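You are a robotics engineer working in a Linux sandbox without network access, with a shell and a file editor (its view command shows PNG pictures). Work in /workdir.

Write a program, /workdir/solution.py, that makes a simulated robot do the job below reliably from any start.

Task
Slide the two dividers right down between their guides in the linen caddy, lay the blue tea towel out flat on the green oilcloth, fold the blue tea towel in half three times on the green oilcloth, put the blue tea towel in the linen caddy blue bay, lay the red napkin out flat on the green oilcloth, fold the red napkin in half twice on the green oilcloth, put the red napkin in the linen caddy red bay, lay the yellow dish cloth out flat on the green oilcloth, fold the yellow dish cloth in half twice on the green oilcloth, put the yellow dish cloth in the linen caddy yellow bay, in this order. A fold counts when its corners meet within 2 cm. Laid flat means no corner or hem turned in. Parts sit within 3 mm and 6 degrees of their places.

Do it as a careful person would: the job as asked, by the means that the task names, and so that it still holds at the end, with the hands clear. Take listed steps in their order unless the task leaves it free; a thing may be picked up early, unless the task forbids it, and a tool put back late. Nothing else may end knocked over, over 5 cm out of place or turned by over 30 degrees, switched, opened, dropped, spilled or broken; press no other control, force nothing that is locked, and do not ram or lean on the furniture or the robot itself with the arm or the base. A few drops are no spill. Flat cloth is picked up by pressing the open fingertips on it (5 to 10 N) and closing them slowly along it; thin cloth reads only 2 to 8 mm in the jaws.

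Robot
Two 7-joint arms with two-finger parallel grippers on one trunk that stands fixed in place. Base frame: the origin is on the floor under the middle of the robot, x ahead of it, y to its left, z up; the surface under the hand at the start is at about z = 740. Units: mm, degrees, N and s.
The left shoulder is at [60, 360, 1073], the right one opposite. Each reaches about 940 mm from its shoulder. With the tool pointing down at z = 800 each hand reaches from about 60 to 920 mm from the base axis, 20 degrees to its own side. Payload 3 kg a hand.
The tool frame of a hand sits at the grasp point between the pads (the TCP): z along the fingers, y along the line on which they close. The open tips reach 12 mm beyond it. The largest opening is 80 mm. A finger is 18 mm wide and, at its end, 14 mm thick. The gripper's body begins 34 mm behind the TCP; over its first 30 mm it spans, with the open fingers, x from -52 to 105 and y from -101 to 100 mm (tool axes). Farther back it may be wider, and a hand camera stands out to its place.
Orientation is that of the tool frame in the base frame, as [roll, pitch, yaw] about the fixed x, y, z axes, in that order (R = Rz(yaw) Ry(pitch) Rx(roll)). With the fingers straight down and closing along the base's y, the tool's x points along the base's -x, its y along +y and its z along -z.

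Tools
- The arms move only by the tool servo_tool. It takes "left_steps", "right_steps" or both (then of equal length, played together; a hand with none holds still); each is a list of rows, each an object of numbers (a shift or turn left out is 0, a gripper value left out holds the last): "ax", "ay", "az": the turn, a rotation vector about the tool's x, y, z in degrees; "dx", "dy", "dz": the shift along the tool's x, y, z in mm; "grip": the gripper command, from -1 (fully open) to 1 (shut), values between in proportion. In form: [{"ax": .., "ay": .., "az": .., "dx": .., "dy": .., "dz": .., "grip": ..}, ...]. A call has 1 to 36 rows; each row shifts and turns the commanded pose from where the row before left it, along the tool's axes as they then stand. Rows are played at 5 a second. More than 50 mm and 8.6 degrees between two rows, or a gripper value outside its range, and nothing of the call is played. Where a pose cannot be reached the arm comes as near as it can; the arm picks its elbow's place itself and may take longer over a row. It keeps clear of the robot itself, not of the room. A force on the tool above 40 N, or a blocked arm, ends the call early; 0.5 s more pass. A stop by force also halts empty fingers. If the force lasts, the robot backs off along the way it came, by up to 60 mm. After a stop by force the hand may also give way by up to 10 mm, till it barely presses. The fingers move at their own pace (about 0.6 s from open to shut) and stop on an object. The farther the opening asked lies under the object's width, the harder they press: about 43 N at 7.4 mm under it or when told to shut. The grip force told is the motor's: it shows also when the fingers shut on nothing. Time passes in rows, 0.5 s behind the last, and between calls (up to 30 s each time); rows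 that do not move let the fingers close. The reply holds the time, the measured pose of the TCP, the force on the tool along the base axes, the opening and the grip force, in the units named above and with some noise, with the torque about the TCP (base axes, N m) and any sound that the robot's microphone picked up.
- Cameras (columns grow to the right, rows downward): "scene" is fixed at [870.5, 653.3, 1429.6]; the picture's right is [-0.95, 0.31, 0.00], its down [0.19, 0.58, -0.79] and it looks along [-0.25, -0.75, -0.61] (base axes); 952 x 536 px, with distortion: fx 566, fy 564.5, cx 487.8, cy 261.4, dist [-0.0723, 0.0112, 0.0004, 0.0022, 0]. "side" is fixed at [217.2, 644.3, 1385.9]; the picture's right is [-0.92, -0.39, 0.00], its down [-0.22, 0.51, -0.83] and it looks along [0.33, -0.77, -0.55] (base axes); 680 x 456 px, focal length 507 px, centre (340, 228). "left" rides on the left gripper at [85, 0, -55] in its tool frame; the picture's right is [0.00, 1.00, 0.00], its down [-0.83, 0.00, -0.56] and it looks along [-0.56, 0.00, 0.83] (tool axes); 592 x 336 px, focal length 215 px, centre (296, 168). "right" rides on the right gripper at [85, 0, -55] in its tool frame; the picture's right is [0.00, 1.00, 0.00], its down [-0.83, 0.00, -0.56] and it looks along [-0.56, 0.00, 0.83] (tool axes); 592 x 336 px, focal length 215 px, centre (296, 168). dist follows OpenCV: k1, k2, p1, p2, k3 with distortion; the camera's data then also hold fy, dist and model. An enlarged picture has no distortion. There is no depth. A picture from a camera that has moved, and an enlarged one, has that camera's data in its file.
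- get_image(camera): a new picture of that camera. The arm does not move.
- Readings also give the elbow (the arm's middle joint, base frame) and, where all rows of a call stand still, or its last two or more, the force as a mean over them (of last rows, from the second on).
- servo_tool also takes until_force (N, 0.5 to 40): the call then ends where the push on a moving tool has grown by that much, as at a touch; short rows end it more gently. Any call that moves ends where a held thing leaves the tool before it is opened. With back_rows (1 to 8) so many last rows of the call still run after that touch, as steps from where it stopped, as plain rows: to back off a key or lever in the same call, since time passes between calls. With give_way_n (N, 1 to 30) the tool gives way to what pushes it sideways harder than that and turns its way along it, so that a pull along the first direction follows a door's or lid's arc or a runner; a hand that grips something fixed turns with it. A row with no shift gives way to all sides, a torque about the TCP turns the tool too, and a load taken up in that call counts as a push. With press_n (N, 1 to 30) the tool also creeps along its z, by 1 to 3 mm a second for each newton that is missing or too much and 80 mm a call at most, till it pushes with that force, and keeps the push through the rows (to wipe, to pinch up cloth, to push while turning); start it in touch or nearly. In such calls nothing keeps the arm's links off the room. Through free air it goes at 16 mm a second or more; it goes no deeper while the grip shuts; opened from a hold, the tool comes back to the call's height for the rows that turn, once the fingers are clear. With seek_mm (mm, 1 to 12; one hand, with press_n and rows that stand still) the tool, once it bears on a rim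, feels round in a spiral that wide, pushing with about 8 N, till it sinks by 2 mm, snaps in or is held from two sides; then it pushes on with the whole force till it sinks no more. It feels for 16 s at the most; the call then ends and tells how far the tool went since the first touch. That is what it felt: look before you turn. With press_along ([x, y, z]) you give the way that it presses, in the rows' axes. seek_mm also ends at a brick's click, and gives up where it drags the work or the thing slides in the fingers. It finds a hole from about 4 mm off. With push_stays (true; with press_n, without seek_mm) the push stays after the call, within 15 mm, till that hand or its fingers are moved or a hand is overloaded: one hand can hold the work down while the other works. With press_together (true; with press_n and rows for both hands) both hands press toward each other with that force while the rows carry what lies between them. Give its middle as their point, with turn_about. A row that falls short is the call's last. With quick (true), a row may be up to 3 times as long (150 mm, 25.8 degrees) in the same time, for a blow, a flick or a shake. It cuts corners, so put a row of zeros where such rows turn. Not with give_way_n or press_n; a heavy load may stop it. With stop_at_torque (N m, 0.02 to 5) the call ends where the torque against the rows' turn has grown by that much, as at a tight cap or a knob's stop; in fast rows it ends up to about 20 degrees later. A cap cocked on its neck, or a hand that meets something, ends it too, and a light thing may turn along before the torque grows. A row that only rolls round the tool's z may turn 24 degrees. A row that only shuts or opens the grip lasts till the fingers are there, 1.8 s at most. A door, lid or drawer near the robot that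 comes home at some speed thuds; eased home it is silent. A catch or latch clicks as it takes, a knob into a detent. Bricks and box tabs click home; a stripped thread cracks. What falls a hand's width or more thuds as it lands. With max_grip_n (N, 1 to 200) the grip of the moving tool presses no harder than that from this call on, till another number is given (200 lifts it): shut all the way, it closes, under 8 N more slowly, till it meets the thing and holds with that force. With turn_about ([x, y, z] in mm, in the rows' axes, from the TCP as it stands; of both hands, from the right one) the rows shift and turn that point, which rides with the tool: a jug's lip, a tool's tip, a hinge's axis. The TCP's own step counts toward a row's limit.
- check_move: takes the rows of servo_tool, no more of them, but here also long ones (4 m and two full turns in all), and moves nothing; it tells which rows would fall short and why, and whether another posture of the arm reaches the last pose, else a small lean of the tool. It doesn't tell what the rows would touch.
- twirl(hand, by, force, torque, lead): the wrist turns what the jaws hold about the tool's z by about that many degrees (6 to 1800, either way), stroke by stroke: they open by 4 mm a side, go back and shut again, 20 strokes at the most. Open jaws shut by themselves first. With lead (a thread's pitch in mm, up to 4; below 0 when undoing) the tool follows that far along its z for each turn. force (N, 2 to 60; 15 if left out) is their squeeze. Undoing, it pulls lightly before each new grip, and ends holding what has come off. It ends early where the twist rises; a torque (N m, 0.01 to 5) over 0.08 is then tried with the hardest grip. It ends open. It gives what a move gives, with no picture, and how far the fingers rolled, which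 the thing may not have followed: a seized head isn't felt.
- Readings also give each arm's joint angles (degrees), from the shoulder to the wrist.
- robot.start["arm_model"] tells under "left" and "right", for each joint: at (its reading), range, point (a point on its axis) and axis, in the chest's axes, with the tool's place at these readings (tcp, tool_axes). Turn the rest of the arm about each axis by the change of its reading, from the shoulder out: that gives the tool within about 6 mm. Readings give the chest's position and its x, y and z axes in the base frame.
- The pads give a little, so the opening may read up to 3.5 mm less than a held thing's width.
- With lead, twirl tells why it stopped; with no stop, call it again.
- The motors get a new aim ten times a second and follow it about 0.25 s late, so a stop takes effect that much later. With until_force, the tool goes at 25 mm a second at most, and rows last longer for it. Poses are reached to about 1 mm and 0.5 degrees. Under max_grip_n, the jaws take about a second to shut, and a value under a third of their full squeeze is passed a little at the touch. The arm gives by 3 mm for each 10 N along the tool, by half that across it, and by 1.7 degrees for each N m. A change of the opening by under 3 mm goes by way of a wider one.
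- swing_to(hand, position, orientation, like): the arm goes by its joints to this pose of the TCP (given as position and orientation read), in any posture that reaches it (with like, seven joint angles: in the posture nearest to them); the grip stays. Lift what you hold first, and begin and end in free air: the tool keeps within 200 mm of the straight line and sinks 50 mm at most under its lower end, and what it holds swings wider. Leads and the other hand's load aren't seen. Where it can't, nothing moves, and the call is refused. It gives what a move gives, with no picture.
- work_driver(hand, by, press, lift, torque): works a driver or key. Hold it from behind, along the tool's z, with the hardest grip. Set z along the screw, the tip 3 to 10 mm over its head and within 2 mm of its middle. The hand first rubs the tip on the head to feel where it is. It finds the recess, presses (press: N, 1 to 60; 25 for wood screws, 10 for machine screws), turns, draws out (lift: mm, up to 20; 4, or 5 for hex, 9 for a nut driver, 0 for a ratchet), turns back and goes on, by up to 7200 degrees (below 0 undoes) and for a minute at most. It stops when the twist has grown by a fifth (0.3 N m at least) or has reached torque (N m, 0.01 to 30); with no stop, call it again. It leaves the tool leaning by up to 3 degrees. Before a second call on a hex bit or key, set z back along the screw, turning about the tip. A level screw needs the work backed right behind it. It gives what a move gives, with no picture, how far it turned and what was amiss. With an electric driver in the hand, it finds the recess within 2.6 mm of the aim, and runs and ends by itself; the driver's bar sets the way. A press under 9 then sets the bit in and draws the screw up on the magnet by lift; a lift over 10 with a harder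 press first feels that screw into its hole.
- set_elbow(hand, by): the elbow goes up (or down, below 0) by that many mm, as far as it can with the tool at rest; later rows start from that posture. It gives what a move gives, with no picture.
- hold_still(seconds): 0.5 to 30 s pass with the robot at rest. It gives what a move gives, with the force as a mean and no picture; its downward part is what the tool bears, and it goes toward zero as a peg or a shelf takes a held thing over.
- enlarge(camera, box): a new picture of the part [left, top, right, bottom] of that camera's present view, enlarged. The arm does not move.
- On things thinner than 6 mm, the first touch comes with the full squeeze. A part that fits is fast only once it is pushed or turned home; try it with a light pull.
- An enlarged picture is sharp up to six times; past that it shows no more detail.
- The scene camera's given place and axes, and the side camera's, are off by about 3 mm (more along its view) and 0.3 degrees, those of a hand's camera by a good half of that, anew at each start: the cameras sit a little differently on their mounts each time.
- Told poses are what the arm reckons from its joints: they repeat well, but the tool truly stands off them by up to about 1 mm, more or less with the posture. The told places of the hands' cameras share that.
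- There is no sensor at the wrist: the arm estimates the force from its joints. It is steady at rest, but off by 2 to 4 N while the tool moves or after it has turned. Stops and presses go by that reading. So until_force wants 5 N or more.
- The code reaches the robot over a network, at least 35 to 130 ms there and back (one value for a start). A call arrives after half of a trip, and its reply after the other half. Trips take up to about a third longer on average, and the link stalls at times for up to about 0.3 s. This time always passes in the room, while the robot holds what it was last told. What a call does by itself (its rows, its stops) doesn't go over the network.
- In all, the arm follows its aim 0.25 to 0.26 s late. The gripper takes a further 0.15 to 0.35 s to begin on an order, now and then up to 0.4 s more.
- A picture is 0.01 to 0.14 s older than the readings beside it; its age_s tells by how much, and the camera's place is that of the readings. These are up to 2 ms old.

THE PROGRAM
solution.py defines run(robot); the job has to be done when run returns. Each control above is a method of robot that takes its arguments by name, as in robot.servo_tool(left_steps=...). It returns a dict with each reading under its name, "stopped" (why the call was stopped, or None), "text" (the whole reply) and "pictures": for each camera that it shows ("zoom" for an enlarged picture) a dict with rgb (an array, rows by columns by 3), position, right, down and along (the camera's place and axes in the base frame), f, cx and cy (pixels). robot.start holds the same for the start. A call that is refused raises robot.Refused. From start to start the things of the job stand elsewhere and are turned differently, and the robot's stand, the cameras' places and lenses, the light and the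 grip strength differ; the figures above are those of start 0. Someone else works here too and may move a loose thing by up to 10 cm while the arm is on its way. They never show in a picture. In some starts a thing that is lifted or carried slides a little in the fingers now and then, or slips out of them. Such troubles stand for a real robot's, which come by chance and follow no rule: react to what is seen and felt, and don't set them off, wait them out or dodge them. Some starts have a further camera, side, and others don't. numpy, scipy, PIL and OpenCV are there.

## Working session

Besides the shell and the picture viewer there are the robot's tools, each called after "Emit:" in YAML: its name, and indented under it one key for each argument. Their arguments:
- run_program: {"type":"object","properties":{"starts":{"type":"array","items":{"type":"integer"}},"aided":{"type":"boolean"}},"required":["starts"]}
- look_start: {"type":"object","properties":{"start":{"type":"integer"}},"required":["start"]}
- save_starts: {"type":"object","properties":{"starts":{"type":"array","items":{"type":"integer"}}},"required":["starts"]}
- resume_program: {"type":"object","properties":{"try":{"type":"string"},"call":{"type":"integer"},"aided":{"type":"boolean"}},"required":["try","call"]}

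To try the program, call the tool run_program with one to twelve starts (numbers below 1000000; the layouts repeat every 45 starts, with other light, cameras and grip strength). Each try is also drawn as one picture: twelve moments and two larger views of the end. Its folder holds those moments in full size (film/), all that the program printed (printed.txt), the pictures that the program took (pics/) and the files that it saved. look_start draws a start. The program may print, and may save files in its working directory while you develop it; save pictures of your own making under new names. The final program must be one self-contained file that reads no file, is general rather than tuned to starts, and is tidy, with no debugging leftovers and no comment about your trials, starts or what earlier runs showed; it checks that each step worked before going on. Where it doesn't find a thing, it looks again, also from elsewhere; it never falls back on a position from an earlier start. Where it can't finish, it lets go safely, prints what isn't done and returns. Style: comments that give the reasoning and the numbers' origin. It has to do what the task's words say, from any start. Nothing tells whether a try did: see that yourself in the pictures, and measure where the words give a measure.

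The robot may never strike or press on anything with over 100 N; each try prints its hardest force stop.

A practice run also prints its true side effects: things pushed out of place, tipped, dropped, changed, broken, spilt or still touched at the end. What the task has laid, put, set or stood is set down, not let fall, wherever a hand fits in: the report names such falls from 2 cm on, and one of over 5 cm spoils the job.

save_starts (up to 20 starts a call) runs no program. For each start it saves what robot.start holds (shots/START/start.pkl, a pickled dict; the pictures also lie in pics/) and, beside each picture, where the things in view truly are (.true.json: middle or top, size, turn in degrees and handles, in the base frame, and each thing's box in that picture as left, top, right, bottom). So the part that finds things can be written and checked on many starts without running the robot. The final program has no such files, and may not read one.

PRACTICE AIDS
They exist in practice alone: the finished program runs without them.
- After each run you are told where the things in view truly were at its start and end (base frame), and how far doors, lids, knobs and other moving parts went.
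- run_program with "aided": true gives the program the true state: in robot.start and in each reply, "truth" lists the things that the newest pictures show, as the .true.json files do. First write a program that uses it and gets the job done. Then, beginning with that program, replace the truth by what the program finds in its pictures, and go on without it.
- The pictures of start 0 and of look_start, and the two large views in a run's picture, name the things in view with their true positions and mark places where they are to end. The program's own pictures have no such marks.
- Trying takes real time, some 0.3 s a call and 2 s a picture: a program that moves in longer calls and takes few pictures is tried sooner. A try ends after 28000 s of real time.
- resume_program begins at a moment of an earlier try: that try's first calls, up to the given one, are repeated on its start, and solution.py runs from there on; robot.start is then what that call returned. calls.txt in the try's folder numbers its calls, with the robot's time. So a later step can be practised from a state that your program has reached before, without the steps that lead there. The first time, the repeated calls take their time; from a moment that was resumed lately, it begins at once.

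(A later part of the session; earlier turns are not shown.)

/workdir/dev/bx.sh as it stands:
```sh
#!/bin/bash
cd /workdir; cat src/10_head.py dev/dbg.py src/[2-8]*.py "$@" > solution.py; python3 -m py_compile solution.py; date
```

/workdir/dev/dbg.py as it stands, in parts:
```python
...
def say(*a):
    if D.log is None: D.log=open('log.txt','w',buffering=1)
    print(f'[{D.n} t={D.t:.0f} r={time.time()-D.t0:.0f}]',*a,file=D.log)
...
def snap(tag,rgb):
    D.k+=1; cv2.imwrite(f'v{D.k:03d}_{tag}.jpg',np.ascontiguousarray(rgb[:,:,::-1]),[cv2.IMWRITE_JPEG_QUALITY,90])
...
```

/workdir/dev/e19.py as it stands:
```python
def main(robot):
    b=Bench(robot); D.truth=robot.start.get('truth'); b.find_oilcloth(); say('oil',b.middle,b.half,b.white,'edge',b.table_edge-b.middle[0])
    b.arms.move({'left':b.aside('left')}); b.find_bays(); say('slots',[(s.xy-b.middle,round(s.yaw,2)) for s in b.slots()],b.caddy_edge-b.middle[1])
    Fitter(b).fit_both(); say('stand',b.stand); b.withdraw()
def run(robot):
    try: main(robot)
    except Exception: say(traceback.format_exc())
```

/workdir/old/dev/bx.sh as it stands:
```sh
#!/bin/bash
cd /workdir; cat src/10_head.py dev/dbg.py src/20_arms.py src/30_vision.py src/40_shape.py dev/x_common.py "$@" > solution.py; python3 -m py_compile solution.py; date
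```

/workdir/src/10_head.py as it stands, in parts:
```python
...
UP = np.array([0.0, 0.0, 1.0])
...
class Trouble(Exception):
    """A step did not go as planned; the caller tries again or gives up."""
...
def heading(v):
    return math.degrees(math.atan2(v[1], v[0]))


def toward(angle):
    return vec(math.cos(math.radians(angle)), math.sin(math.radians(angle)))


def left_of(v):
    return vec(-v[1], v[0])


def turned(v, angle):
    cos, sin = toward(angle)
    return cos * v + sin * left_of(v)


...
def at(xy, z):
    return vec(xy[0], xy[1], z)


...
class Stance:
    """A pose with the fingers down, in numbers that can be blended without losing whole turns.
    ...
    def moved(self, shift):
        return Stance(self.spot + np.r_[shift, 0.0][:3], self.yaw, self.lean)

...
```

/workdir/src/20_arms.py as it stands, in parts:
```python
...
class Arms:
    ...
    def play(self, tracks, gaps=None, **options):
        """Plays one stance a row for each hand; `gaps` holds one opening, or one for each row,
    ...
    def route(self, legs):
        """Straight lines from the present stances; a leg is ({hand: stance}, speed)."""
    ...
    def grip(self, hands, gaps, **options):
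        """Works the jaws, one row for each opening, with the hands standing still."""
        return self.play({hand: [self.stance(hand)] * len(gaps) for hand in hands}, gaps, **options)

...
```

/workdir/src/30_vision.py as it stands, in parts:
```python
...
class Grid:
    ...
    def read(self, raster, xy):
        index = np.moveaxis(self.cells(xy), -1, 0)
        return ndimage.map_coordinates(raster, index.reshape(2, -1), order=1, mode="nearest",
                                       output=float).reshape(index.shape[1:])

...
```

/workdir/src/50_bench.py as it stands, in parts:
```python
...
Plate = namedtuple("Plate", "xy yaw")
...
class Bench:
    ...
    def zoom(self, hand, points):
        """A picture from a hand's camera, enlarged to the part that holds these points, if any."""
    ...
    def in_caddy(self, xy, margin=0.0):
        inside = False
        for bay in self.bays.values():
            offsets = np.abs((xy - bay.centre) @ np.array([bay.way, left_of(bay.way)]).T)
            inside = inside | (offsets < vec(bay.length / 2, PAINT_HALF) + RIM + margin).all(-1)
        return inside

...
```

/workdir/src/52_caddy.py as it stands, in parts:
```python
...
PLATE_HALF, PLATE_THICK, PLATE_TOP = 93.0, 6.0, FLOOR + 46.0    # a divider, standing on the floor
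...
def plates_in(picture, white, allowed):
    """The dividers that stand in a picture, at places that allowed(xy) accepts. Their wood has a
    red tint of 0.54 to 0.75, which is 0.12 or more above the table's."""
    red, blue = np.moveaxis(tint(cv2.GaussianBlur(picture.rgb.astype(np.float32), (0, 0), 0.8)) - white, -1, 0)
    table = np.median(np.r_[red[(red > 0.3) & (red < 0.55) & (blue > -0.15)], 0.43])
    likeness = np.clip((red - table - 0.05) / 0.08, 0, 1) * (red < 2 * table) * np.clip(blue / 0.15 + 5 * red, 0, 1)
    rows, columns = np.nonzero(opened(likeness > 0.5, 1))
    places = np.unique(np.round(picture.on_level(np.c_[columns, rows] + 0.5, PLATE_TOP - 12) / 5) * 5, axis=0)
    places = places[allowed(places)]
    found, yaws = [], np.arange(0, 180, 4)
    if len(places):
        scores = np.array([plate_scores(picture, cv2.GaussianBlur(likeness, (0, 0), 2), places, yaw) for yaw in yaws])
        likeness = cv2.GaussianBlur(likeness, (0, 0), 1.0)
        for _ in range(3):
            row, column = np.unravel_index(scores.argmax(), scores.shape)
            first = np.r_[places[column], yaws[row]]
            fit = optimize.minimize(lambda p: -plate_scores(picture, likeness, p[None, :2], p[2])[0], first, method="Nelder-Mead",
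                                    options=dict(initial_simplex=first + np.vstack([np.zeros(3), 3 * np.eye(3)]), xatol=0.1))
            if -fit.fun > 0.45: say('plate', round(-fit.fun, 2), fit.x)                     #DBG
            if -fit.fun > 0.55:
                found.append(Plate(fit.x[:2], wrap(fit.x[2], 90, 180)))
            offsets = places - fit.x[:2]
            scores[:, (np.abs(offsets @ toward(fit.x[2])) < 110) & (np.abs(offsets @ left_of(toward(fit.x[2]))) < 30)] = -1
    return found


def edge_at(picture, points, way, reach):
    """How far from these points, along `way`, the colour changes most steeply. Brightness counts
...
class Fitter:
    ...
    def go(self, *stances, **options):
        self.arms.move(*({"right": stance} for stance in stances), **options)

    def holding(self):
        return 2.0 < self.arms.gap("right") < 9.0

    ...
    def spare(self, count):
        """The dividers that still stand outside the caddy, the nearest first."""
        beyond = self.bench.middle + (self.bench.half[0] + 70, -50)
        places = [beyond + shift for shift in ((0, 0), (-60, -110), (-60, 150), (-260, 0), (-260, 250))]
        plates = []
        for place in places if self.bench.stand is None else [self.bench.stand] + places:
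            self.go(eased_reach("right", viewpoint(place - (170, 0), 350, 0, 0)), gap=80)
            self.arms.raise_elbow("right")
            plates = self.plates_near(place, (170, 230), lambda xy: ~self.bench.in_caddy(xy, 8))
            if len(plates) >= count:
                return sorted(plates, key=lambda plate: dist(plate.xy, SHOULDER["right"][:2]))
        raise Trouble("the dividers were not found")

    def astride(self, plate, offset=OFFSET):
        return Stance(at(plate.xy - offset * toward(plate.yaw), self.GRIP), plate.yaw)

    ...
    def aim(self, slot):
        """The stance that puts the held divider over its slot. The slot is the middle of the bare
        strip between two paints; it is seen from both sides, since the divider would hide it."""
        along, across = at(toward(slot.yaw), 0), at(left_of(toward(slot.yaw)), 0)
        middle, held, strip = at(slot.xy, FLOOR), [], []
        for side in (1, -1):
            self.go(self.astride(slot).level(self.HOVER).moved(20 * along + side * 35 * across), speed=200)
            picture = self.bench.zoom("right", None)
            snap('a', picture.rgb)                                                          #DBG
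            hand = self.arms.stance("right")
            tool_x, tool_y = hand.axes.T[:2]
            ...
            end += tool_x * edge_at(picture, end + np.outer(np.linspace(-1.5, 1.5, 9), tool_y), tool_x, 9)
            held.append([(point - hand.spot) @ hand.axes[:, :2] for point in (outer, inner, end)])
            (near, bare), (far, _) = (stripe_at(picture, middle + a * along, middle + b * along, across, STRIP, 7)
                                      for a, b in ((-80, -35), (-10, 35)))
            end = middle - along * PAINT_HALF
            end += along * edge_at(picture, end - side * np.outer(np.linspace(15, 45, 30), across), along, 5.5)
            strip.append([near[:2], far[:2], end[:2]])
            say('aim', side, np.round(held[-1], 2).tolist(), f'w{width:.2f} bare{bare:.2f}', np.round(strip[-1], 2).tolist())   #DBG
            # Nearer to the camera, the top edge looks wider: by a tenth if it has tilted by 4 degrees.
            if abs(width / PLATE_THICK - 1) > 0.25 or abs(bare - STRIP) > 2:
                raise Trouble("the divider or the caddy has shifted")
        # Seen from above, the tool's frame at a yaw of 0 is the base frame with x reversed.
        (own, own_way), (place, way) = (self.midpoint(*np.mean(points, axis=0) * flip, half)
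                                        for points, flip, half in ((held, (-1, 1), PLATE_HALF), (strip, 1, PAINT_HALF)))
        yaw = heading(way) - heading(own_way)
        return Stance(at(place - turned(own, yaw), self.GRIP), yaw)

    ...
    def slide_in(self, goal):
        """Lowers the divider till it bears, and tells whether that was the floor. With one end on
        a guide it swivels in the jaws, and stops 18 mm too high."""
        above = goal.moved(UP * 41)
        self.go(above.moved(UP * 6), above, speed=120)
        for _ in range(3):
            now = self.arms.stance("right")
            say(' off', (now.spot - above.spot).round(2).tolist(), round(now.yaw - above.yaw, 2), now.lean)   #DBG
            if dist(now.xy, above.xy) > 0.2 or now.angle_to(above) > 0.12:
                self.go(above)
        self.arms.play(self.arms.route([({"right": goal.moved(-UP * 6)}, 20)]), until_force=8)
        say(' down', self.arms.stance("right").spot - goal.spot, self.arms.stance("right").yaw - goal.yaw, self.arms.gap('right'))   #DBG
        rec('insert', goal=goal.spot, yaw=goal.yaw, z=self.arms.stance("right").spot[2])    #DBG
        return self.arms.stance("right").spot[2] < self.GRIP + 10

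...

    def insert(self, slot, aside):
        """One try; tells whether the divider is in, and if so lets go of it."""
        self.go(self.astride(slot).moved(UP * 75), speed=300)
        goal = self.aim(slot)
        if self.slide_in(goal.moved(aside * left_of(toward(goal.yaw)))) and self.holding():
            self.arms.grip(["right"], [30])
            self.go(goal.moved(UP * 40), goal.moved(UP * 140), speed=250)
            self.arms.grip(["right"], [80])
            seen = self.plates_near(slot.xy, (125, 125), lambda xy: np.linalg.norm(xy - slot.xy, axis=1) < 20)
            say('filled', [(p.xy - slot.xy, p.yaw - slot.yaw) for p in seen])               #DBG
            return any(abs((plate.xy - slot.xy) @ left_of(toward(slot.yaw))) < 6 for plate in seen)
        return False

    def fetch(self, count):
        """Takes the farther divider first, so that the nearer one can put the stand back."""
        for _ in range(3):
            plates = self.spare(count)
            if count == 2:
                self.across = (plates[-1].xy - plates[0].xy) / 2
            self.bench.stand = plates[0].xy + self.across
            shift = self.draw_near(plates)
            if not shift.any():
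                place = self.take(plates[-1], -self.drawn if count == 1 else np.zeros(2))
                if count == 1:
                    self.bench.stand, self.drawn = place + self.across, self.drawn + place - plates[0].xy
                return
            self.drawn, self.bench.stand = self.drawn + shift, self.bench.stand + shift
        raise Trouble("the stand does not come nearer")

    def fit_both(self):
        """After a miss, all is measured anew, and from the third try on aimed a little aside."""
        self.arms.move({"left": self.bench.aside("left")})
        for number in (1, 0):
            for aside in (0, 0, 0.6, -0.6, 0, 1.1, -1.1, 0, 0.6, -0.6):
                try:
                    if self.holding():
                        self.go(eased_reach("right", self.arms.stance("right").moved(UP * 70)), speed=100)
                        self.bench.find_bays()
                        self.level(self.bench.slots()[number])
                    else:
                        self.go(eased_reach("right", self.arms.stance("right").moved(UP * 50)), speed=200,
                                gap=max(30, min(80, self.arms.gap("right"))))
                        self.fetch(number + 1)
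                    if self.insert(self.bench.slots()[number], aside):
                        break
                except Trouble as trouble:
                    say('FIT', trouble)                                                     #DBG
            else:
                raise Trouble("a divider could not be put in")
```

```bash
cd /workdir && mkdir -p old/ctx8 && cp src/*.py old/ctx8/ && python3 - <<'E'
import re
p='src/52_caddy.py'; s=open(p).read()
s=s.replace("""            if -fit.fun > 0.55:
""","""            if -fit.fun > 0.6 and allowed(fit.x[None, :2])[0]:
""")
s=s.replace("~self.bench.in_caddy(xy, 8)","~self.bench.in_caddy(xy, 30)")
s=s.replace("""        \"\"\"The stance that puts the held divider over its slot. The slot is the middle of the bare
        strip between two paints; it is seen from both sides, since the divider would hide it.\"\"\"""","""        \"\"\"Measures a slot anew, and gives the stance that puts the held divider in it. The slot is the
        middle of the bare strip between two paints, seen from both sides since the divider would hide it.\"\"\"""")
s=s.replace("""            # Nearer to the camera, the top edge looks wider: by a tenth if it has tilted by 4 degrees.
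            if abs(width / PLATE_THICK - 1) > 0.25 or""","""            # Nearer to the camera, the top edge looks wider: by a fifth if it has tilted by 8 degrees.
            if abs(width / PLATE_THICK - 1) > 0.2 or""")
s=s.replace("        return Stance(at(place - turned(own, yaw), self.GRIP), yaw)","        return Plate(place, heading(way)), Stance(at(place - turned(own, yaw), self.GRIP), yaw)")
a=s.index("        above = goal.moved(UP * 41)"); b=s.index("        self.arms.play(self.arms.route([({\"right\": goal.moved(-UP * 6)}, 20)])")
s=s[:a]+"        self.go(goal.moved(UP * 47), goal.moved(UP * 41), speed=120)\n"+s[b:]
a=s.index("    def insert(self"); b=s.index("    def fetch(self")
s=s[:a]+'''    def seated(self, slot):
        """Seen aslant, the top edge stands out against the paint behind it. It is found 4 mm off
        if the divider stands so far aside, or 7 mm too high."""
        along, across = at(toward(slot.yaw), 0), at(left_of(toward(slot.yaw)), 0)
        self.go(self.astride(slot).moved(UP * 47), self.astride(slot).moved(UP * 47 + 30 * along + 50 * across), speed=200)
        picture = self.bench.zoom("right", None)
        snap('a', picture.rgb)                                                              #DBG
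        top = at(slot.xy, PLATE_TOP) - across * PLATE_THICK / 2
        try:
            offs = [edge_at(picture, np.linspace(top + a * along, top + b * along, 40), across, 8) for a, b in ((-60, -30), (0, 30))]
        except Trouble:
            return False
        say('seated', np.round(offs, 1))                                                    #DBG
        return max(np.abs(offs)) < 4

    def insert(self, slot, aside):
        """One try; tells whether the divider is in. If it is not, the hand holds it again."""
        self.go(self.astride(slot).moved(UP * 75), speed=300)
        slot, goal = self.aim(slot)
        if not (self.slide_in(goal.moved(aside * left_of(toward(goal.yaw)))) and self.holding()):
            return False
        self.arms.grip(["right"], [30])
        if self.seated(slot):
            return True
        self.go(goal.moved(UP * 47), speed=200)
        self.arms.play(self.arms.route([({"right": goal}, 40)]), until_force=9)
        self.arms.grip(["right"], [0])
        return False

'''+s[b:]
s=s.replace("""            else:
                raise Trouble("a divider could not be put in")""","""            else:
                raise Trouble("a divider could not be put in")""")
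open(p,'w').write(s)
E
dev/bx.sh dev/e19.py
```

```text
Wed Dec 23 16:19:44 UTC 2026
```

Emit:
run_program:
  starts: [2,5,7,8,12,14,16,21,27,34,37,43]
  aided: true

```text
start 2: the program ran to its end; ended at 153 s after 119 calls; force stops 0; side effects: none; picture: runs/048_start2/film.png
truly, at the start (base frame, mm): divider middle [811.0, -151.0, 769.0], turned 84.0 degrees; divider middle [861.0, -156.0, 769.0], turned 84.0 degrees; blue tea towel middle [615.0, -114.0, 760.0], its own corners [[560.0, -213.0, 744.0], [562.0, -102.0, 741.0], [629.0, -16.0, 744.0], [755.0, -165.0, 744.0]], 24% lying open; green oilcloth top [571.0, -90.0, 740.0], turned 90.0 degrees; linen caddy blue bay top [476.0, -445.0, 746.0], turned 90.0 degrees; red napkin middle [495.0, 218.0, 762.0], its own corners [[505.0, 165.0, 741.0], [589.0, 242.0, 764.0], [503.0, 341.0, 741.0], [396.0, 175.0, 741.0]], 30% lying open; linen caddy red bay top [814.0, -445.0, 746.0], turned 90.0 degrees; yellow dish cloth middle [748.0, 254.0, 756.0], its own corners [[835.0, 309.0, 748.0], [780.0, 308.0, 742.0], [731.0, 193.0, 744.0], [767.0, 137.0, 750.0]], 29% lying open; linen caddy yellow bay top [636.0, -445.0, 746.0], turned 90.0 degrees; linen caddy middle [654.0, -445.0, 762.0], turned -90.0 degrees; green baguette pizza middle [566.0, 461.0, 761.0], turned 88.0 degrees; serving board middle [566.0, 495.0, 746.0], turned 90.0 degrees; red baguette pizza middle [566.0, 529.0, 761.0], turned 93.0 degrees; divider stand middle [836.0, -154.0, 750.0], turned 84.0 degrees
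truly, at the end (base frame, mm): divider middle [553.0, -444.0, 769.0], turned 90.0 degrees; divider middle [721.0, -445.0, 769.0], turned 90.0 degrees; blue tea towel middle [614.0, -114.0, 760.0], its own corners [[560.0, -213.0, 744.0], [562.0, -102.0, 741.0], [629.0, -16.0, 744.0], [751.0, -166.0, 741.0]], 23% lying open; green oilcloth top [571.0, -90.0, 740.0], turned 90.0 degrees; linen caddy blue bay top [477.0, -445.0, 746.0], turned 90.0 degrees; red napkin middle [495.0, 218.0, 762.0], its own corners [[505.0, 165.0, 741.0], [589.0, 242.0, 764.0], [503.0, 341.0, 741.0], [396.0, 175.0, 741.0]], 30% lying open; linen caddy red bay top [815.0, -445.0, 746.0], turned 90.0 degrees; yellow dish cloth middle [748.0, 254.0, 756.0], its own corners [[835.0, 309.0, 748.0], [780.0, 308.0, 742.0], [731.0, 193.0, 744.0], [767.0, 137.0, 750.0]], 29% lying open; linen caddy yellow bay top [637.0, -445.0, 746.0], turned 90.0 degrees; linen caddy middle [655.0, -445.0, 762.0], turned -90.0 degrees; divider stand middle [831.0, -153.0, 750.0], turned 84.0 degrees

start 5: the program ran to its end; ended at 115 s after 91 calls; force stops 0; side effects: none; picture: runs/048_start5/film.png
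truly, at the start (base frame, mm): divider middle [773.0, -162.0, 769.0], turned 78.0 degrees; divider middle [822.0, -173.0, 769.0], turned 78.0 degrees; blue tea towel middle [560.0, -103.0, 760.0], its own corners [[574.0, -227.0, 741.0], [502.0, -131.0, 741.0], [575.0, -15.0, 744.0], [609.0, -113.0, 772.0]], 25% lying open; green oilcloth top [521.0, -140.0, 740.0], turned 90.0 degrees; linen caddy blue bay top [426.0, -495.0, 746.0], turned 90.0 degrees; red napkin middle [439.0, 174.0, 757.0], its own corners [[445.0, 111.0, 741.0], [516.0, 203.0, 767.0], [466.0, 298.0, 741.0], [353.0, 126.0, 741.0]], 31% lying open; linen caddy red bay top [764.0, -495.0, 746.0], turned 90.0 degrees; yellow dish cloth middle [705.0, 176.0, 757.0], its own corners [[808.0, 183.0, 760.0], [748.0, 206.0, 743.0], [706.0, 157.0, 781.0], [686.0, 58.0, 753.0]], 26% lying open; linen caddy yellow bay top [586.0, -495.0, 746.0], turned 90.0 degrees; green baguette pizza middle [516.0, 411.0, 761.0], turned 88.0 degrees; linen caddy middle [604.0, -495.0, 762.0], turned -90.0 degrees; serving board middle [516.0, 445.0, 746.0], turned 90.0 degrees
truly, at the end (base frame, mm): divider middle [502.0, -495.0, 769.0], turned 90.0 degrees; divider middle [670.0, -495.0, 769.0], turned 90.0 degrees; blue tea towel middle [560.0, -103.0, 760.0], its own corners [[574.0, -227.0, 741.0], [502.0, -131.0, 741.0], [575.0, -15.0, 744.0], [609.0, -113.0, 772.0]], 25% lying open; green oilcloth top [521.0, -140.0, 740.0], turned 90.0 degrees; linen caddy blue bay top [426.0, -495.0, 746.0], turned 90.0 degrees; red napkin middle [439.0, 174.0, 757.0], its own corners [[445.0, 111.0, 741.0], [516.0, 203.0, 767.0], [466.0, 298.0, 741.0], [353.0, 126.0, 741.0]], 31% lying open; linen caddy red bay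 top [764.0, -495.0, 746.0], turned 90.0 degrees; yellow dish cloth middle [705.0, 176.0, 757.0], its own corners [[808.0, 183.0, 760.0], [748.0, 206.0, 743.0], [706.0, 157.0, 781.0], [686.0, 58.0, 753.0]], 26% lying open; linen caddy yellow bay top [586.0, -495.0, 746.0], turned 90.0 degrees; linen caddy middle [604.0, -495.0, 762.0], turned -90.0 degrees; divider stand middle [797.0, -167.0, 750.0], turned 78.0 degrees

start 7: the program ran to its end; ended at 213 s after 183 calls; force stops 0; side effects: none; picture: runs/048_start7/film.png
truly, at the start (base frame, mm): divider middle [754.0, -278.0, 769.0], turned 95.0 degrees; divider middle [803.0, -273.0, 769.0], turned 95.0 degrees; blue tea towel middle [555.0, -158.0, 759.0], its own corners [[504.0, -269.0, 742.0], [502.0, -147.0, 741.0], [591.0, -59.0, 741.0], [684.0, -224.0, 743.0]], 27% lying open; green oilcloth top [521.0, -140.0, 740.0], turned 90.0 degrees; linen caddy blue bay top [426.0, -495.0, 746.0], turned 90.0 degrees; red napkin middle [439.0, 152.0, 757.0], its own corners [[453.0, 68.0, 741.0], [496.0, 188.0, 764.0], [456.0, 297.0, 753.0], [383.0, 146.0, 741.0]], 37% lying open; linen caddy red bay top [764.0, -495.0, 746.0], turned 90.0 degrees; yellow dish cloth middle [690.0, 189.0, 755.0], its own corners [[800.0, 207.0, 742.0], [734.0, 235.0, 741.0], [589.0, 221.0, 741.0], [705.0, 71.0, 742.0]], 38% lying open; linen caddy yellow bay top [586.0, -495.0, 746.0], turned 90.0 degrees; linen caddy middle [604.0, -495.0, 762.0], turned -90.0 degrees; divider stand middle [779.0, -275.0, 750.0], turned 95.0 degrees; green baguette pizza middle [516.0, 411.0, 761.0], turned 88.0 degrees
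truly, at the end (base frame, mm): divider middle [560.0, -491.0, 749.0], turned 34.0 degrees; divider middle [670.0, -495.0, 769.0], turned 90.0 degrees; blue tea towel middle [555.0, -158.0, 759.0], its own corners [[504.0, -269.0, 742.0], [502.0, -147.0, 741.0], [591.0, -59.0, 741.0], [684.0, -224.0, 743.0]], 27% lying open; green oilcloth top [521.0, -140.0, 740.0], turned 90.0 degrees; linen caddy blue bay top [426.0, -495.0, 746.0], turned 90.0 degrees; red napkin middle [439.0, 152.0, 757.0], its own corners [[453.0, 68.0, 741.0], [496.0, 188.0, 764.0], [456.0, 297.0, 753.0], [383.0, 146.0, 741.0]], 37% lying open; linen caddy red bay top [764.0, -495.0, 746.0], turned 90.0 degrees; yellow dish cloth middle [690.0, 189.0, 755.0], its own corners [[800.0, 207.0, 742.0], [734.0, 235.0, 741.0], [589.0, 221.0, 741.0], [705.0, 71.0, 742.0]], 38% lying open; linen caddy yellow bay top [586.0, -495.0, 746.0], turned 90.0 degrees; green baguette pizza middle [516.0, 411.0, 761.0], turned 88.0 degrees; serving board middle [516.0, 445.0, 746.0], turned 90.0 degrees; red baguette pizza middle [516.0, 479.0, 761.0], turned 93.0 degrees

start 8: the program ran to its end; ended at 223 s after 197 calls; force stops 0; side effects: none; picture: runs/048_start8/film.png
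truly, at the start (base frame, mm): divider middle [808.0, -97.0, 769.0], turned 61.0 degrees; divider middle [851.0, -122.0, 769.0], turned 61.0 degrees; blue tea towel middle [533.0, -28.0, 761.0], its own corners [[522.0, -151.0, 744.0], [485.0, -39.0, 741.0], [535.0, 70.0, 741.0], [578.0, -43.0, 769.0]], 26% lying open; linen caddy blue bay top [426.0, -395.0, 746.0], turned 90.0 degrees; red napkin middle [457.0, 321.0, 759.0], its own corners [[476.0, 256.0, 742.0], [537.0, 334.0, 744.0], [450.0, 465.0, 741.0], [359.0, 277.0, 741.0]], 35% lying open; linen caddy red bay top [764.0, -395.0, 746.0], turned 90.0 degrees; yellow dish cloth middle [736.0, 306.0, 754.0], its own corners [[843.0, 338.0, 741.0], [770.0, 353.0, 742.0], [678.0, 230.0, 741.0], [755.0, 205.0, 743.0]], 33% lying open; linen caddy yellow bay top [586.0, -395.0, 746.0], turned 90.0 degrees; linen caddy middle [604.0, -395.0, 762.0], turned -90.0 degrees; divider stand middle [829.0, -109.0, 750.0], turned 61.0 degrees; green baguette pizza middle [516.0, 511.0, 761.0], turned 88.0 degrees
truly, at the end (base frame, mm): divider middle [514.0, -387.0, 789.0], turned 89.0 degrees; divider middle [671.0, -395.0, 769.0], turned 90.0 degrees; blue tea towel middle [533.0, -28.0, 761.0], its own corners [[522.0, -151.0, 744.0], [485.0, -39.0, 741.0], [535.0, 70.0, 741.0], [578.0, -43.0, 769.0]], 26% lying open; linen caddy blue bay top [426.0, -395.0, 746.0], turned 90.0 degrees; red napkin middle [457.0, 321.0, 759.0], its own corners [[476.0, 256.0, 742.0], [537.0, 334.0, 744.0], [450.0, 465.0, 741.0], [359.0, 277.0, 741.0]], 35% lying open; linen caddy red bay top [764.0, -395.0, 746.0], turned 90.0 degrees; yellow dish cloth middle [736.0, 306.0, 754.0], its own corners [[843.0, 338.0, 741.0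], [770.0, 353.0, 742.0], [678.0, 230.0, 741.0], [755.0, 205.0, 743.0]], 33% lying open; linen caddy yellow bay top [586.0, -395.0, 746.0], turned 90.0 degrees; green baguette pizza middle [516.0, 511.0, 761.0], turned 88.0 degrees; serving board middle [516.0, 545.0, 746.0], turned 90.0 degrees; red baguette pizza middle [516.0, 579.0, 761.0], turned 93.0 degrees

start 12: the program ran to its end; ended at 69 s after 62 calls; force stops 0; side effects: none; picture: runs/048_start12/film.png
truly, at the start (base frame, mm): divider middle [804.0, -237.0, 769.0], turned 73.0 degrees; divider middle [852.0, -251.0, 769.0], turned 73.0 degrees; blue tea towel middle [565.0, -124.0, 760.0], its own corners [[538.0, -247.0, 748.0], [504.0, -146.0, 741.0], [595.0, -25.0, 742.0], [660.0, -140.0, 741.0]], 23% lying open; green oilcloth top [521.0, -140.0, 740.0], turned 90.0 degrees; linen caddy blue bay top [426.0, -495.0, 746.0], turned 90.0 degrees; red napkin middle [456.0, 167.0, 757.0], its own corners [[485.0, 104.0, 741.0], [547.0, 187.0, 764.0], [448.0, 294.0, 741.0], [348.0, 122.0, 741.0]], 32% lying open; linen caddy red bay top [764.0, -495.0, 746.0], turned 90.0 degrees; yellow dish cloth middle [684.0, 239.0, 758.0], its own corners [[775.0, 266.0, 767.0], [711.0, 285.0, 743.0], [675.0, 214.0, 777.0], [724.0, 128.0, 749.0]], 27% lying open; linen caddy yellow bay top [586.0, -495.0, 746.0], turned 90.0 degrees; linen caddy middle [604.0, -495.0, 762.0], turned -90.0 degrees; divider stand middle [828.0, -244.0, 750.0], turned 73.0 degrees; green baguette pizza middle [516.0, 411.0, 761.0], turned 88.0 degrees
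truly, at the end (base frame, mm): divider middle [503.0, -494.0, 769.0], turned 90.0 degrees; divider middle [670.0, -496.0, 769.0], turned 90.0 degrees; blue tea towel middle [565.0, -124.0, 760.0], its own corners [[538.0, -247.0, 748.0], [504.0, -146.0, 741.0], [595.0, -25.0, 742.0], [660.0, -140.0, 741.0]], 23% lying open; green oilcloth top [521.0, -140.0, 740.0], turned 90.0 degrees; linen caddy blue bay top [426.0, -495.0, 746.0], turned 90.0 degrees; red napkin middle [456.0, 167.0, 757.0], its own corners [[485.0, 104.0, 741.0], [547.0, 187.0, 764.0], [448.0, 294.0, 741.0], [348.0, 122.0, 741.0]], 32% lying open; linen caddy red bay top [764.0, -495.0, 746.0], turned 90.0 degrees; yellow dish cloth middle [684.0, 239.0, 758.0], its own corners [[775.0, 266.0, 767.0], [711.0, 285.0, 743.0], [675.0, 214.0, 777.0], [724.0, 128.0, 749.0]], 27% lying open; linen caddy yellow bay top [586.0, -495.0, 746.0], turned 90.0 degrees; linen caddy middle [604.0, -495.0, 762.0], turned -90.0 degrees; divider stand middle [824.0, -242.0, 750.0], turned 72.0 degrees

start 14: the program ran to its end; ended at 319 s after 258 calls; force stops 0; side effects: linen divider0 is still touched; picture: runs/048_start14/film.png
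truly, at the start (base frame, mm): divider middle [772.0, -95.0, 769.0], turned 112.0 degrees; divider middle [819.0, -76.0, 769.0], turned 112.0 degrees; blue tea towel middle [521.0, -4.0, 758.0], its own corners [[469.0, -126.0, 752.0], [465.0, -4.0, 741.0], [534.0, 104.0, 741.0], [677.0, -18.0, 743.0]], 28% lying open; green oilcloth top [521.0, -40.0, 740.0], turned 90.0 degrees; red napkin middle [442.0, 264.0, 758.0], its own corners [[455.0, 171.0, 741.0], [529.0, 270.0, 763.0], [442.0, 411.0, 764.0], [357.0, 216.0, 741.0]], 36% lying open; linen caddy red bay top [764.0, -395.0, 746.0], turned 90.0 degrees; yellow dish cloth middle [730.0, 314.0, 756.0], its own corners [[823.0, 298.0, 753.0], [755.0, 347.0, 741.0], [705.0, 268.0, 791.0], [743.0, 215.0, 742.0]], 25% lying open; linen caddy yellow bay top [586.0, -395.0, 746.0], turned 90.0 degrees; linen caddy middle [604.0, -395.0, 762.0], turned -90.0 degrees; divider stand middle [795.0, -85.0, 750.0], turned 112.0 degrees; green baguette pizza middle [516.0, 511.0, 761.0], turned 88.0 degrees; serving board middle [516.0, 545.0, 746.0], turned 90.0 degrees
truly, at the end (base frame, mm): divider middle [501.0, -395.0, 769.0], turned 90.0 degrees; divider middle [669.0, -395.0, 769.0], turned 90.0 degrees; blue tea towel middle [521.0, -4.0, 758.0], its own corners [[469.0, -126.0, 752.0], [465.0, -4.0, 741.0], [534.0, 104.0, 741.0], [677.0, -18.0, 743.0]], 28% lying open; green oilcloth top [521.0, -40.0, 740.0], turned 90.0 degrees; linen caddy blue bay top [425.0, -395.0, 746.0], turned 90.0 degrees; red napkin middle [442.0, 264.0, 758.0], its own corners [[455.0, 171.0, 741.0], [529.0, 270.0, 763.0], [442.0, 411.0, 764.0], [357.0, 216.0, 741.0]], 36% lying open; linen caddy red bay top [763.0, -395.0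, 746.0], turned 90.0 degrees; yellow dish cloth middle [730.0, 314.0, 756.0], its own corners [[823.0, 298.0, 753.0], [755.0, 347.0, 741.0], [705.0, 268.0, 791.0], [743.0, 215.0, 742.0]], 25% lying open; linen caddy yellow bay top [585.0, -395.0, 746.0], turned 90.0 degrees; linen caddy middle [603.0, -395.0, 762.0], turned -90.0 degrees; green baguette pizza middle [516.0, 511.0, 761.0], turned 88.0 degrees; serving board middle [516.0, 545.0, 746.0], turned 90.0 degrees; divider stand middle [793.0, -84.0, 750.0], turned 109.0 degrees; red baguette pizza middle [516.0, 579.0, 761.0], turned 93.0 degrees

start 16: the program ran to its end; ended at 72 s after 62 calls; force stops 0; side effects: none; picture: runs/048_start16/film.png
truly, at the start (base frame, mm): divider middle [772.0, -115.0, 769.0], turned 88.0 degrees; divider middle [822.0, -117.0, 769.0], turned 88.0 degrees; blue tea towel middle [593.0, -131.0, 760.0], its own corners [[551.0, -251.0, 748.0], [540.0, -155.0, 741.0], [622.0, -43.0, 741.0], [694.0, -155.0, 743.0]], 24% lying open; green oilcloth top [521.0, -140.0, 740.0], turned 90.0 degrees; linen caddy blue bay top [426.0, -495.0, 746.0], turned 90.0 degrees; red napkin middle [440.0, 146.0, 757.0], its own corners [[445.0, 92.0, 741.0], [522.0, 170.0, 781.0], [449.0, 272.0, 741.0], [340.0, 132.0, 741.0]], 30% lying open; linen caddy red bay top [764.0, -495.0, 746.0], turned 90.0 degrees; yellow dish cloth middle [739.0, 181.0, 754.0], its own corners [[842.0, 221.0, 744.0], [796.0, 224.0, 741.0], [665.0, 151.0, 741.0], [771.0, 78.0, 742.0]], 34% lying open; linen caddy yellow bay top [586.0, -495.0, 746.0], turned 90.0 degrees; green baguette pizza middle [516.0, 411.0, 761.0], turned 88.0 degrees; linen caddy middle [604.0, -495.0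, 762.0], turned -90.0 degrees; serving board middle [516.0, 445.0, 746.0], turned 90.0 degrees; red baguette pizza middle [516.0, 479.0, 761.0], turned 93.0 degrees; divider stand middle [797.0, -116.0, 750.0], turned 88.0 degrees
truly, at the end (base frame, mm): divider middle [502.0, -495.0, 769.0], turned 90.0 degrees; divider middle [670.0, -495.0, 769.0], turned 90.0 degrees; blue tea towel middle [593.0, -131.0, 760.0], its own corners [[551.0, -251.0, 748.0], [540.0, -155.0, 741.0], [622.0, -43.0, 741.0], [694.0, -155.0, 743.0]], 24% lying open; green oilcloth top [521.0, -140.0, 740.0], turned 90.0 degrees; linen caddy blue bay top [426.0, -495.0, 746.0], turned 90.0 degrees; red napkin middle [440.0, 146.0, 757.0], its own corners [[445.0, 92.0, 741.0], [522.0, 170.0, 781.0], [449.0, 272.0, 741.0], [340.0, 132.0, 741.0]], 30% lying open; linen caddy red bay top [764.0, -495.0, 746.0], turned 90.0 degrees; yellow dish cloth middle [739.0, 181.0, 754.0], its own corners [[842.0, 221.0, 744.0], [796.0, 224.0, 741.0], [665.0, 151.0, 741.0], [771.0, 78.0, 742.0]], 34% lying open; linen caddy yellow bay top [586.0, -495.0, 746.0], turned 90.0 degrees; linen caddy middle [604.0, -495.0, 762.0], turned -90.0 degrees

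start 21: the program ran to its end; ended at 57 s after 50 calls; force stops 0; side effects: none; picture: runs/048_start21/film.png
truly, at the start (base frame, mm): divider middle [737.0, -182.0, 769.0], turned 115.0 degrees; divider middle [783.0, -161.0, 769.0], turned 115.0 degrees; blue tea towel middle [543.0, -86.0, 759.0], its own corners [[506.0, -220.0, 741.0], [495.0, -91.0, 741.0], [531.0, 3.0, 741.0], [699.0, -84.0, 742.0]], 31% lying open; green oilcloth top [521.0, -90.0, 740.0], turned 90.0 degrees; linen caddy blue bay top [426.0, -445.0, 746.0], turned 90.0 degrees; red napkin middle [449.0, 225.0, 757.0], its own corners [[456.0, 135.0, 741.0], [545.0, 235.0, 767.0], [465.0, 358.0, 762.0], [364.0, 179.0, 741.0]], 33% lying open; linen caddy red bay top [764.0, -445.0, 746.0], turned 90.0 degrees; yellow dish cloth middle [717.0, 257.0, 756.0], its own corners [[811.0, 267.0, 749.0], [755.0, 297.0, 741.0], [644.0, 250.0, 742.0], [735.0, 147.0, 741.0]], 26% lying open; linen caddy yellow bay top [586.0, -445.0, 746.0], turned 90.0 degrees; linen caddy middle [604.0, -445.0, 762.0], turned -90.0 degrees; green baguette pizza middle [516.0, 461.0, 761.0], turned 88.0 degrees; divider stand middle [760.0, -172.0, 750.0], turned 115.0 degrees; serving board middle [516.0, 495.0, 746.0], turned 90.0 degrees; red baguette pizza middle [516.0, 529.0, 761.0], turned 93.0 degrees
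truly, at the end (base frame, mm): divider middle [502.0, -444.0, 769.0], turned 90.0 degrees; divider middle [670.0, -444.0, 769.0], turned 90.0 degrees; blue tea towel middle [543.0, -86.0, 759.0], its own corners [[506.0, -220.0, 741.0], [495.0, -91.0, 741.0], [531.0, 3.0, 741.0], [699.0, -84.0, 742.0]], 31% lying open; green oilcloth top [521.0, -90.0, 740.0], turned 90.0 degrees; linen caddy blue bay top [426.0, -444.0, 746.0], turned 90.0 degrees; red napkin middle [449.0, 225.0, 757.0], its own corners [[456.0, 135.0, 741.0], [545.0, 235.0, 767.0], [465.0, 358.0, 762.0], [364.0, 179.0, 741.0]], 33% lying open; linen caddy red bay top [764.0, -444.0, 746.0], turned 90.0 degrees; yellow dish cloth middle [717.0, 257.0, 756.0], its own corners [[811.0, 267.0, 749.0], [755.0, 297.0, 741.0], [644.0, 250.0, 742.0], [735.0, 147.0, 741.0]], 26% lying open; linen caddy yellow bay top [586.0, -444.0, 746.0], turned 90.0 degrees; linen caddy middle [604.0, -444.0, 762.0], turned -90.0 degrees; divider stand middle [759.0, -172.0, 750.0], turned 115.0 degrees

start 27: the program ran to its end; ended at 200 s after 183 calls; force stops 0; side effects: none; picture: runs/048_start27/film.png
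truly, at the start (base frame, mm): divider middle [797.0, -247.0, 769.0], turned 68.0 degrees; divider middle [844.0, -265.0, 769.0], turned 68.0 degrees; blue tea towel middle [515.0, -111.0, 761.0], its own corners [[477.0, -211.0, 747.0], [477.0, -111.0, 741.0], [505.0, -13.0, 741.0], [603.0, -208.0, 743.0]], 22% lying open; green oilcloth top [521.0, -140.0, 740.0], turned 90.0 degrees; linen caddy blue bay top [426.0, -495.0, 746.0], turned 90.0 degrees; red napkin middle [450.0, 225.0, 757.0], its own corners [[459.0, 177.0, 741.0], [540.0, 241.0, 756.0], [474.0, 364.0, 741.0], [346.0, 191.0, 741.0]], 34% lying open; linen caddy red bay top [764.0, -495.0, 746.0], turned 90.0 degrees; yellow dish cloth middle [719.0, 204.0, 755.0], its own corners [[819.0, 237.0, 752.0], [763.0, 243.0, 741.0], [719.0, 162.0, 767.0], [717.0, 86.0, 747.0]], 28% lying open; linen caddy yellow bay top [586.0, -495.0, 746.0], turned 90.0 degrees; linen caddy middle [604.0, -495.0, 762.0], turned -90.0 degrees; divider stand middle [820.0, -256.0, 750.0], turned 68.0 degrees; green baguette pizza middle [516.0, 411.0, 761.0], turned 88.0 degrees
truly, at the end (base frame, mm): divider middle [490.0, -490.0, 769.0], turned 0.0 degrees; divider middle [670.0, -494.0, 769.0], turned 90.0 degrees; blue tea towel middle [515.0, -111.0, 761.0], its own corners [[477.0, -211.0, 747.0], [477.0, -111.0, 741.0], [505.0, -13.0, 741.0], [603.0, -208.0, 743.0]], 22% lying open; green oilcloth top [521.0, -140.0, 740.0], turned 90.0 degrees; linen caddy blue bay top [426.0, -495.0, 746.0], turned 90.0 degrees; red napkin middle [450.0, 225.0, 757.0], its own corners [[459.0, 177.0, 741.0], [540.0, 241.0, 756.0], [474.0, 364.0, 741.0], [346.0, 191.0, 741.0]], 34% lying open; linen caddy red bay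 top [764.0, -495.0, 746.0], turned 90.0 degrees; yellow dish cloth middle [719.0, 204.0, 755.0], its own corners [[819.0, 237.0, 752.0], [763.0, 243.0, 741.0], [719.0, 162.0, 767.0], [717.0, 86.0, 747.0]], 28% lying open; linen caddy yellow bay top [586.0, -495.0, 746.0], turned 90.0 degrees; green baguette pizza middle [516.0, 411.0, 761.0], turned 88.0 degrees; serving board middle [516.0, 445.0, 746.0], turned 90.0 degrees; red baguette pizza middle [516.0, 479.0, 761.0], turned 93.0 degrees

start 34: the program ran to its end; ended at 143 s after 147 calls; force stops 0; side effects: none; picture: runs/048_start34/film.png
truly, at the start (base frame, mm): divider middle [715.0, -163.0, 769.0], turned 104.0 degrees; divider middle [763.0, -152.0, 769.0], turned 104.0 degrees; blue tea towel middle [509.0, -77.0, 761.0], its own corners [[488.0, -201.0, 742.0], [445.0, -87.0, 741.0], [526.0, 28.0, 741.0], [641.0, -109.0, 744.0]], 24% lying open; green oilcloth top [471.0, -90.0, 740.0], turned 90.0 degrees; linen caddy blue bay top [376.0, -445.0, 746.0], turned 90.0 degrees; red napkin middle [389.0, 190.0, 757.0], its own corners [[397.0, 114.0, 741.0], [487.0, 174.0, 768.0], [404.0, 259.0, 758.0], [329.0, 143.0, 742.0]], 31% lying open; linen caddy red bay top [714.0, -445.0, 746.0], turned 90.0 degrees; yellow dish cloth middle [651.0, 233.0, 754.0], its own corners [[754.0, 284.0, 745.0], [698.0, 284.0, 741.0], [629.0, 185.0, 741.0], [700.0, 136.0, 742.0]], 39% lying open; linen caddy yellow bay top [536.0, -445.0, 746.0], turned 90.0 degrees; linen caddy middle [554.0, -445.0, 762.0], turned -90.0 degrees; divider stand middle [739.0, -157.0, 750.0], turned 104.0 degrees; green baguette pizza middle [466.0, 461.0, 761.0], turned 88.0 degrees
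truly, at the end (base frame, mm): divider middle [714.0, -163.0, 769.0], turned 103.0 degrees; divider middle [584.0, -429.0, 790.0], turned 89.0 degrees; blue tea towel middle [509.0, -77.0, 761.0], its own corners [[488.0, -201.0, 742.0], [445.0, -87.0, 741.0], [526.0, 28.0, 741.0], [641.0, -109.0, 744.0]], 24% lying open; green oilcloth top [471.0, -90.0, 740.0], turned 90.0 degrees; linen caddy blue bay top [376.0, -445.0, 746.0], turned 90.0 degrees; red napkin middle [389.0, 190.0, 757.0], its own corners [[397.0, 114.0, 741.0], [487.0, 174.0, 768.0], [404.0, 259.0, 758.0], [329.0, 143.0, 742.0]], 31% lying open; linen caddy red bay top [714.0, -445.0, 746.0], turned 90.0 degrees; yellow dish cloth middle [651.0, 233.0, 754.0], its own corners [[754.0, 284.0, 745.0], [698.0, 284.0, 741.0], [629.0, 185.0, 741.0], [700.0, 136.0, 742.0]], 39% lying open; linen caddy yellow bay top [536.0, -445.0, 746.0], turned 90.0 degrees; green baguette pizza middle [466.0, 461.0, 761.0], turned 88.0 degrees; serving board middle [466.0, 495.0, 746.0], turned 90.0 degrees; red baguette pizza middle [466.0, 529.0, 761.0], turned 93.0 degrees

start 37: the program ran to its end; ended at 94 s after 91 calls; force stops 0; side effects: none; picture: runs/048_start37/film.png
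truly, at the start (base frame, mm): divider middle [722.0, -200.0, 769.0], turned 83.0 degrees; divider middle [771.0, -206.0, 769.0], turned 83.0 degrees; blue tea towel middle [537.0, -37.0, 759.0], its own corners [[537.0, -165.0, 741.0], [492.0, -54.0, 741.0], [553.0, 59.0, 741.0], [669.0, -44.0, 742.0]], 26% lying open; green oilcloth top [471.0, -90.0, 740.0], turned 90.0 degrees; linen caddy blue bay top [376.0, -445.0, 746.0], turned 90.0 degrees; red napkin middle [383.0, 268.0, 756.0], its own corners [[417.0, 203.0, 741.0], [484.0, 296.0, 764.0], [403.0, 397.0, 741.0], [296.0, 241.0, 742.0]], 35% lying open; linen caddy red bay top [714.0, -445.0, 746.0], turned 90.0 degrees; yellow dish cloth middle [635.0, 275.0, 756.0], its own corners [[736.0, 316.0, 755.0], [673.0, 325.0, 742.0], [626.0, 250.0, 795.0], [650.0, 166.0, 745.0]], 27% lying open; linen caddy yellow bay top [536.0, -445.0, 746.0], turned 90.0 degrees; linen caddy middle [554.0, -445.0, 762.0], turned -90.0 degrees; divider stand middle [746.0, -203.0, 750.0], turned 83.0 degrees; green baguette pizza middle [466.0, 461.0, 761.0], turned 88.0 degrees; serving board middle [466.0, 495.0, 746.0], turned 90.0 degrees; red baguette pizza middle [466.0, 529.0, 761.0], turned 93.0 degrees
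truly, at the end (base frame, mm): divider middle [721.0, -200.0, 769.0], turned 83.0 degrees; divider middle [588.0, -429.0, 790.0], turned 89.0 degrees; blue tea towel middle [537.0, -37.0, 759.0], its own corners [[537.0, -165.0, 741.0], [492.0, -54.0, 741.0], [553.0, 59.0, 741.0], [669.0, -44.0, 742.0]], 26% lying open; green oilcloth top [471.0, -90.0, 740.0], turned 90.0 degrees; linen caddy blue bay top [376.0, -445.0, 746.0], turned 90.0 degrees; red napkin middle [383.0, 268.0, 756.0], its own corners [[417.0, 203.0, 741.0], [484.0, 296.0, 764.0], [403.0, 397.0, 741.0], [296.0, 241.0, 742.0]], 35% lying open; linen caddy red bay top [714.0, -445.0, 746.0], turned 90.0 degrees; yellow dish cloth middle [635.0, 275.0, 756.0], its own corners [[736.0, 316.0, 755.0], [673.0, 325.0, 742.0], [626.0, 250.0, 795.0], [650.0, 166.0, 745.0]], 27% lying open; linen caddy yellow bay top [536.0, -445.0, 746.0], turned 90.0 degrees; green baguette pizza middle [466.0, 461.0, 761.0], turned 88.0 degrees; serving board middle [466.0, 495.0, 746.0], turned 90.0 degrees; red baguette pizza middle [466.0, 529.0, 761.0], turned 93.0 degrees

start 43: the program ran to its end; ended at 223 s after 193 calls; force stops 0; side effects: none; picture: runs/048_start43/film.png
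truly, at the start (base frame, mm): divider middle [688.0, -139.0, 769.0], turned 91.0 degrees; divider middle [738.0, -138.0, 769.0], turned 91.0 degrees; blue tea towel middle [533.0, -76.0, 758.0], its own corners [[534.0, -201.0, 741.0], [489.0, -88.0, 741.0], [513.0, 20.0, 741.0], [678.0, -13.0, 743.0]], 31% lying open; green oilcloth top [471.0, -90.0, 740.0], turned 90.0 degrees; linen caddy blue bay top [376.0, -445.0, 746.0], turned 90.0 degrees; red napkin middle [384.0, 231.0, 758.0], its own corners [[403.0, 174.0, 741.0], [472.0, 260.0, 767.0], [393.0, 372.0, 741.0], [276.0, 202.0, 741.0]], 36% lying open; linen caddy red bay top [714.0, -445.0, 746.0], turned 90.0 degrees; yellow dish cloth middle [620.0, 270.0, 753.0], its own corners [[723.0, 299.0, 747.0], [669.0, 310.0, 742.0], [491.0, 252.0, 741.0], [659.0, 166.0, 743.0]], 39% lying open; linen caddy yellow bay top [536.0, -445.0, 746.0], turned 90.0 degrees; linen caddy middle [554.0, -445.0, 762.0], turned -90.0 degrees; green baguette pizza middle [466.0, 461.0, 761.0], turned 88.0 degrees; divider stand middle [713.0, -138.0, 750.0], turned 91.0 degrees; serving board middle [466.0, 495.0, 746.0], turned 90.0 degrees; red baguette pizza middle [466.0, 529.0, 761.0], turned 93.0 degrees
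truly, at the end (base frame, mm): divider middle [416.0, -424.0, 790.0], turned 89.0 degrees; divider middle [620.0, -445.0, 769.0], turned 90.0 degrees; blue tea towel middle [533.0, -76.0, 758.0], its own corners [[534.0, -201.0, 741.0], [489.0, -88.0, 741.0], [513.0, 20.0, 741.0], [678.0, -13.0, 743.0]], 31% lying open; green oilcloth top [471.0, -90.0, 740.0], turned 90.0 degrees; linen caddy blue bay top [376.0, -445.0, 746.0], turned 90.0 degrees; red napkin middle [384.0, 231.0, 758.0], its own corners [[403.0, 174.0, 741.0], [472.0, 260.0, 767.0], [393.0, 372.0, 741.0], [276.0, 202.0, 741.0]], 36% lying open; linen caddy red bay top [714.0, -445.0, 746.0], turned 90.0 degrees; yellow dish cloth middle [620.0, 270.0, 753.0], its own corners [[723.0, 299.0, 747.0], [669.0, 310.0, 742.0], [491.0, 252.0, 741.0], [659.0, 166.0, 743.0]], 39% lying open; linen caddy yellow bay top [536.0, -445.0, 746.0], turned 90.0 degrees; green baguette pizza middle [466.0, 461.0, 761.0], turned 88.0 degrees; serving board middle [466.0, 495.0, 746.0], turned 90.0 degrees; red baguette pizza middle [466.0, 529.0, 761.0], turned 93.0 degrees
```

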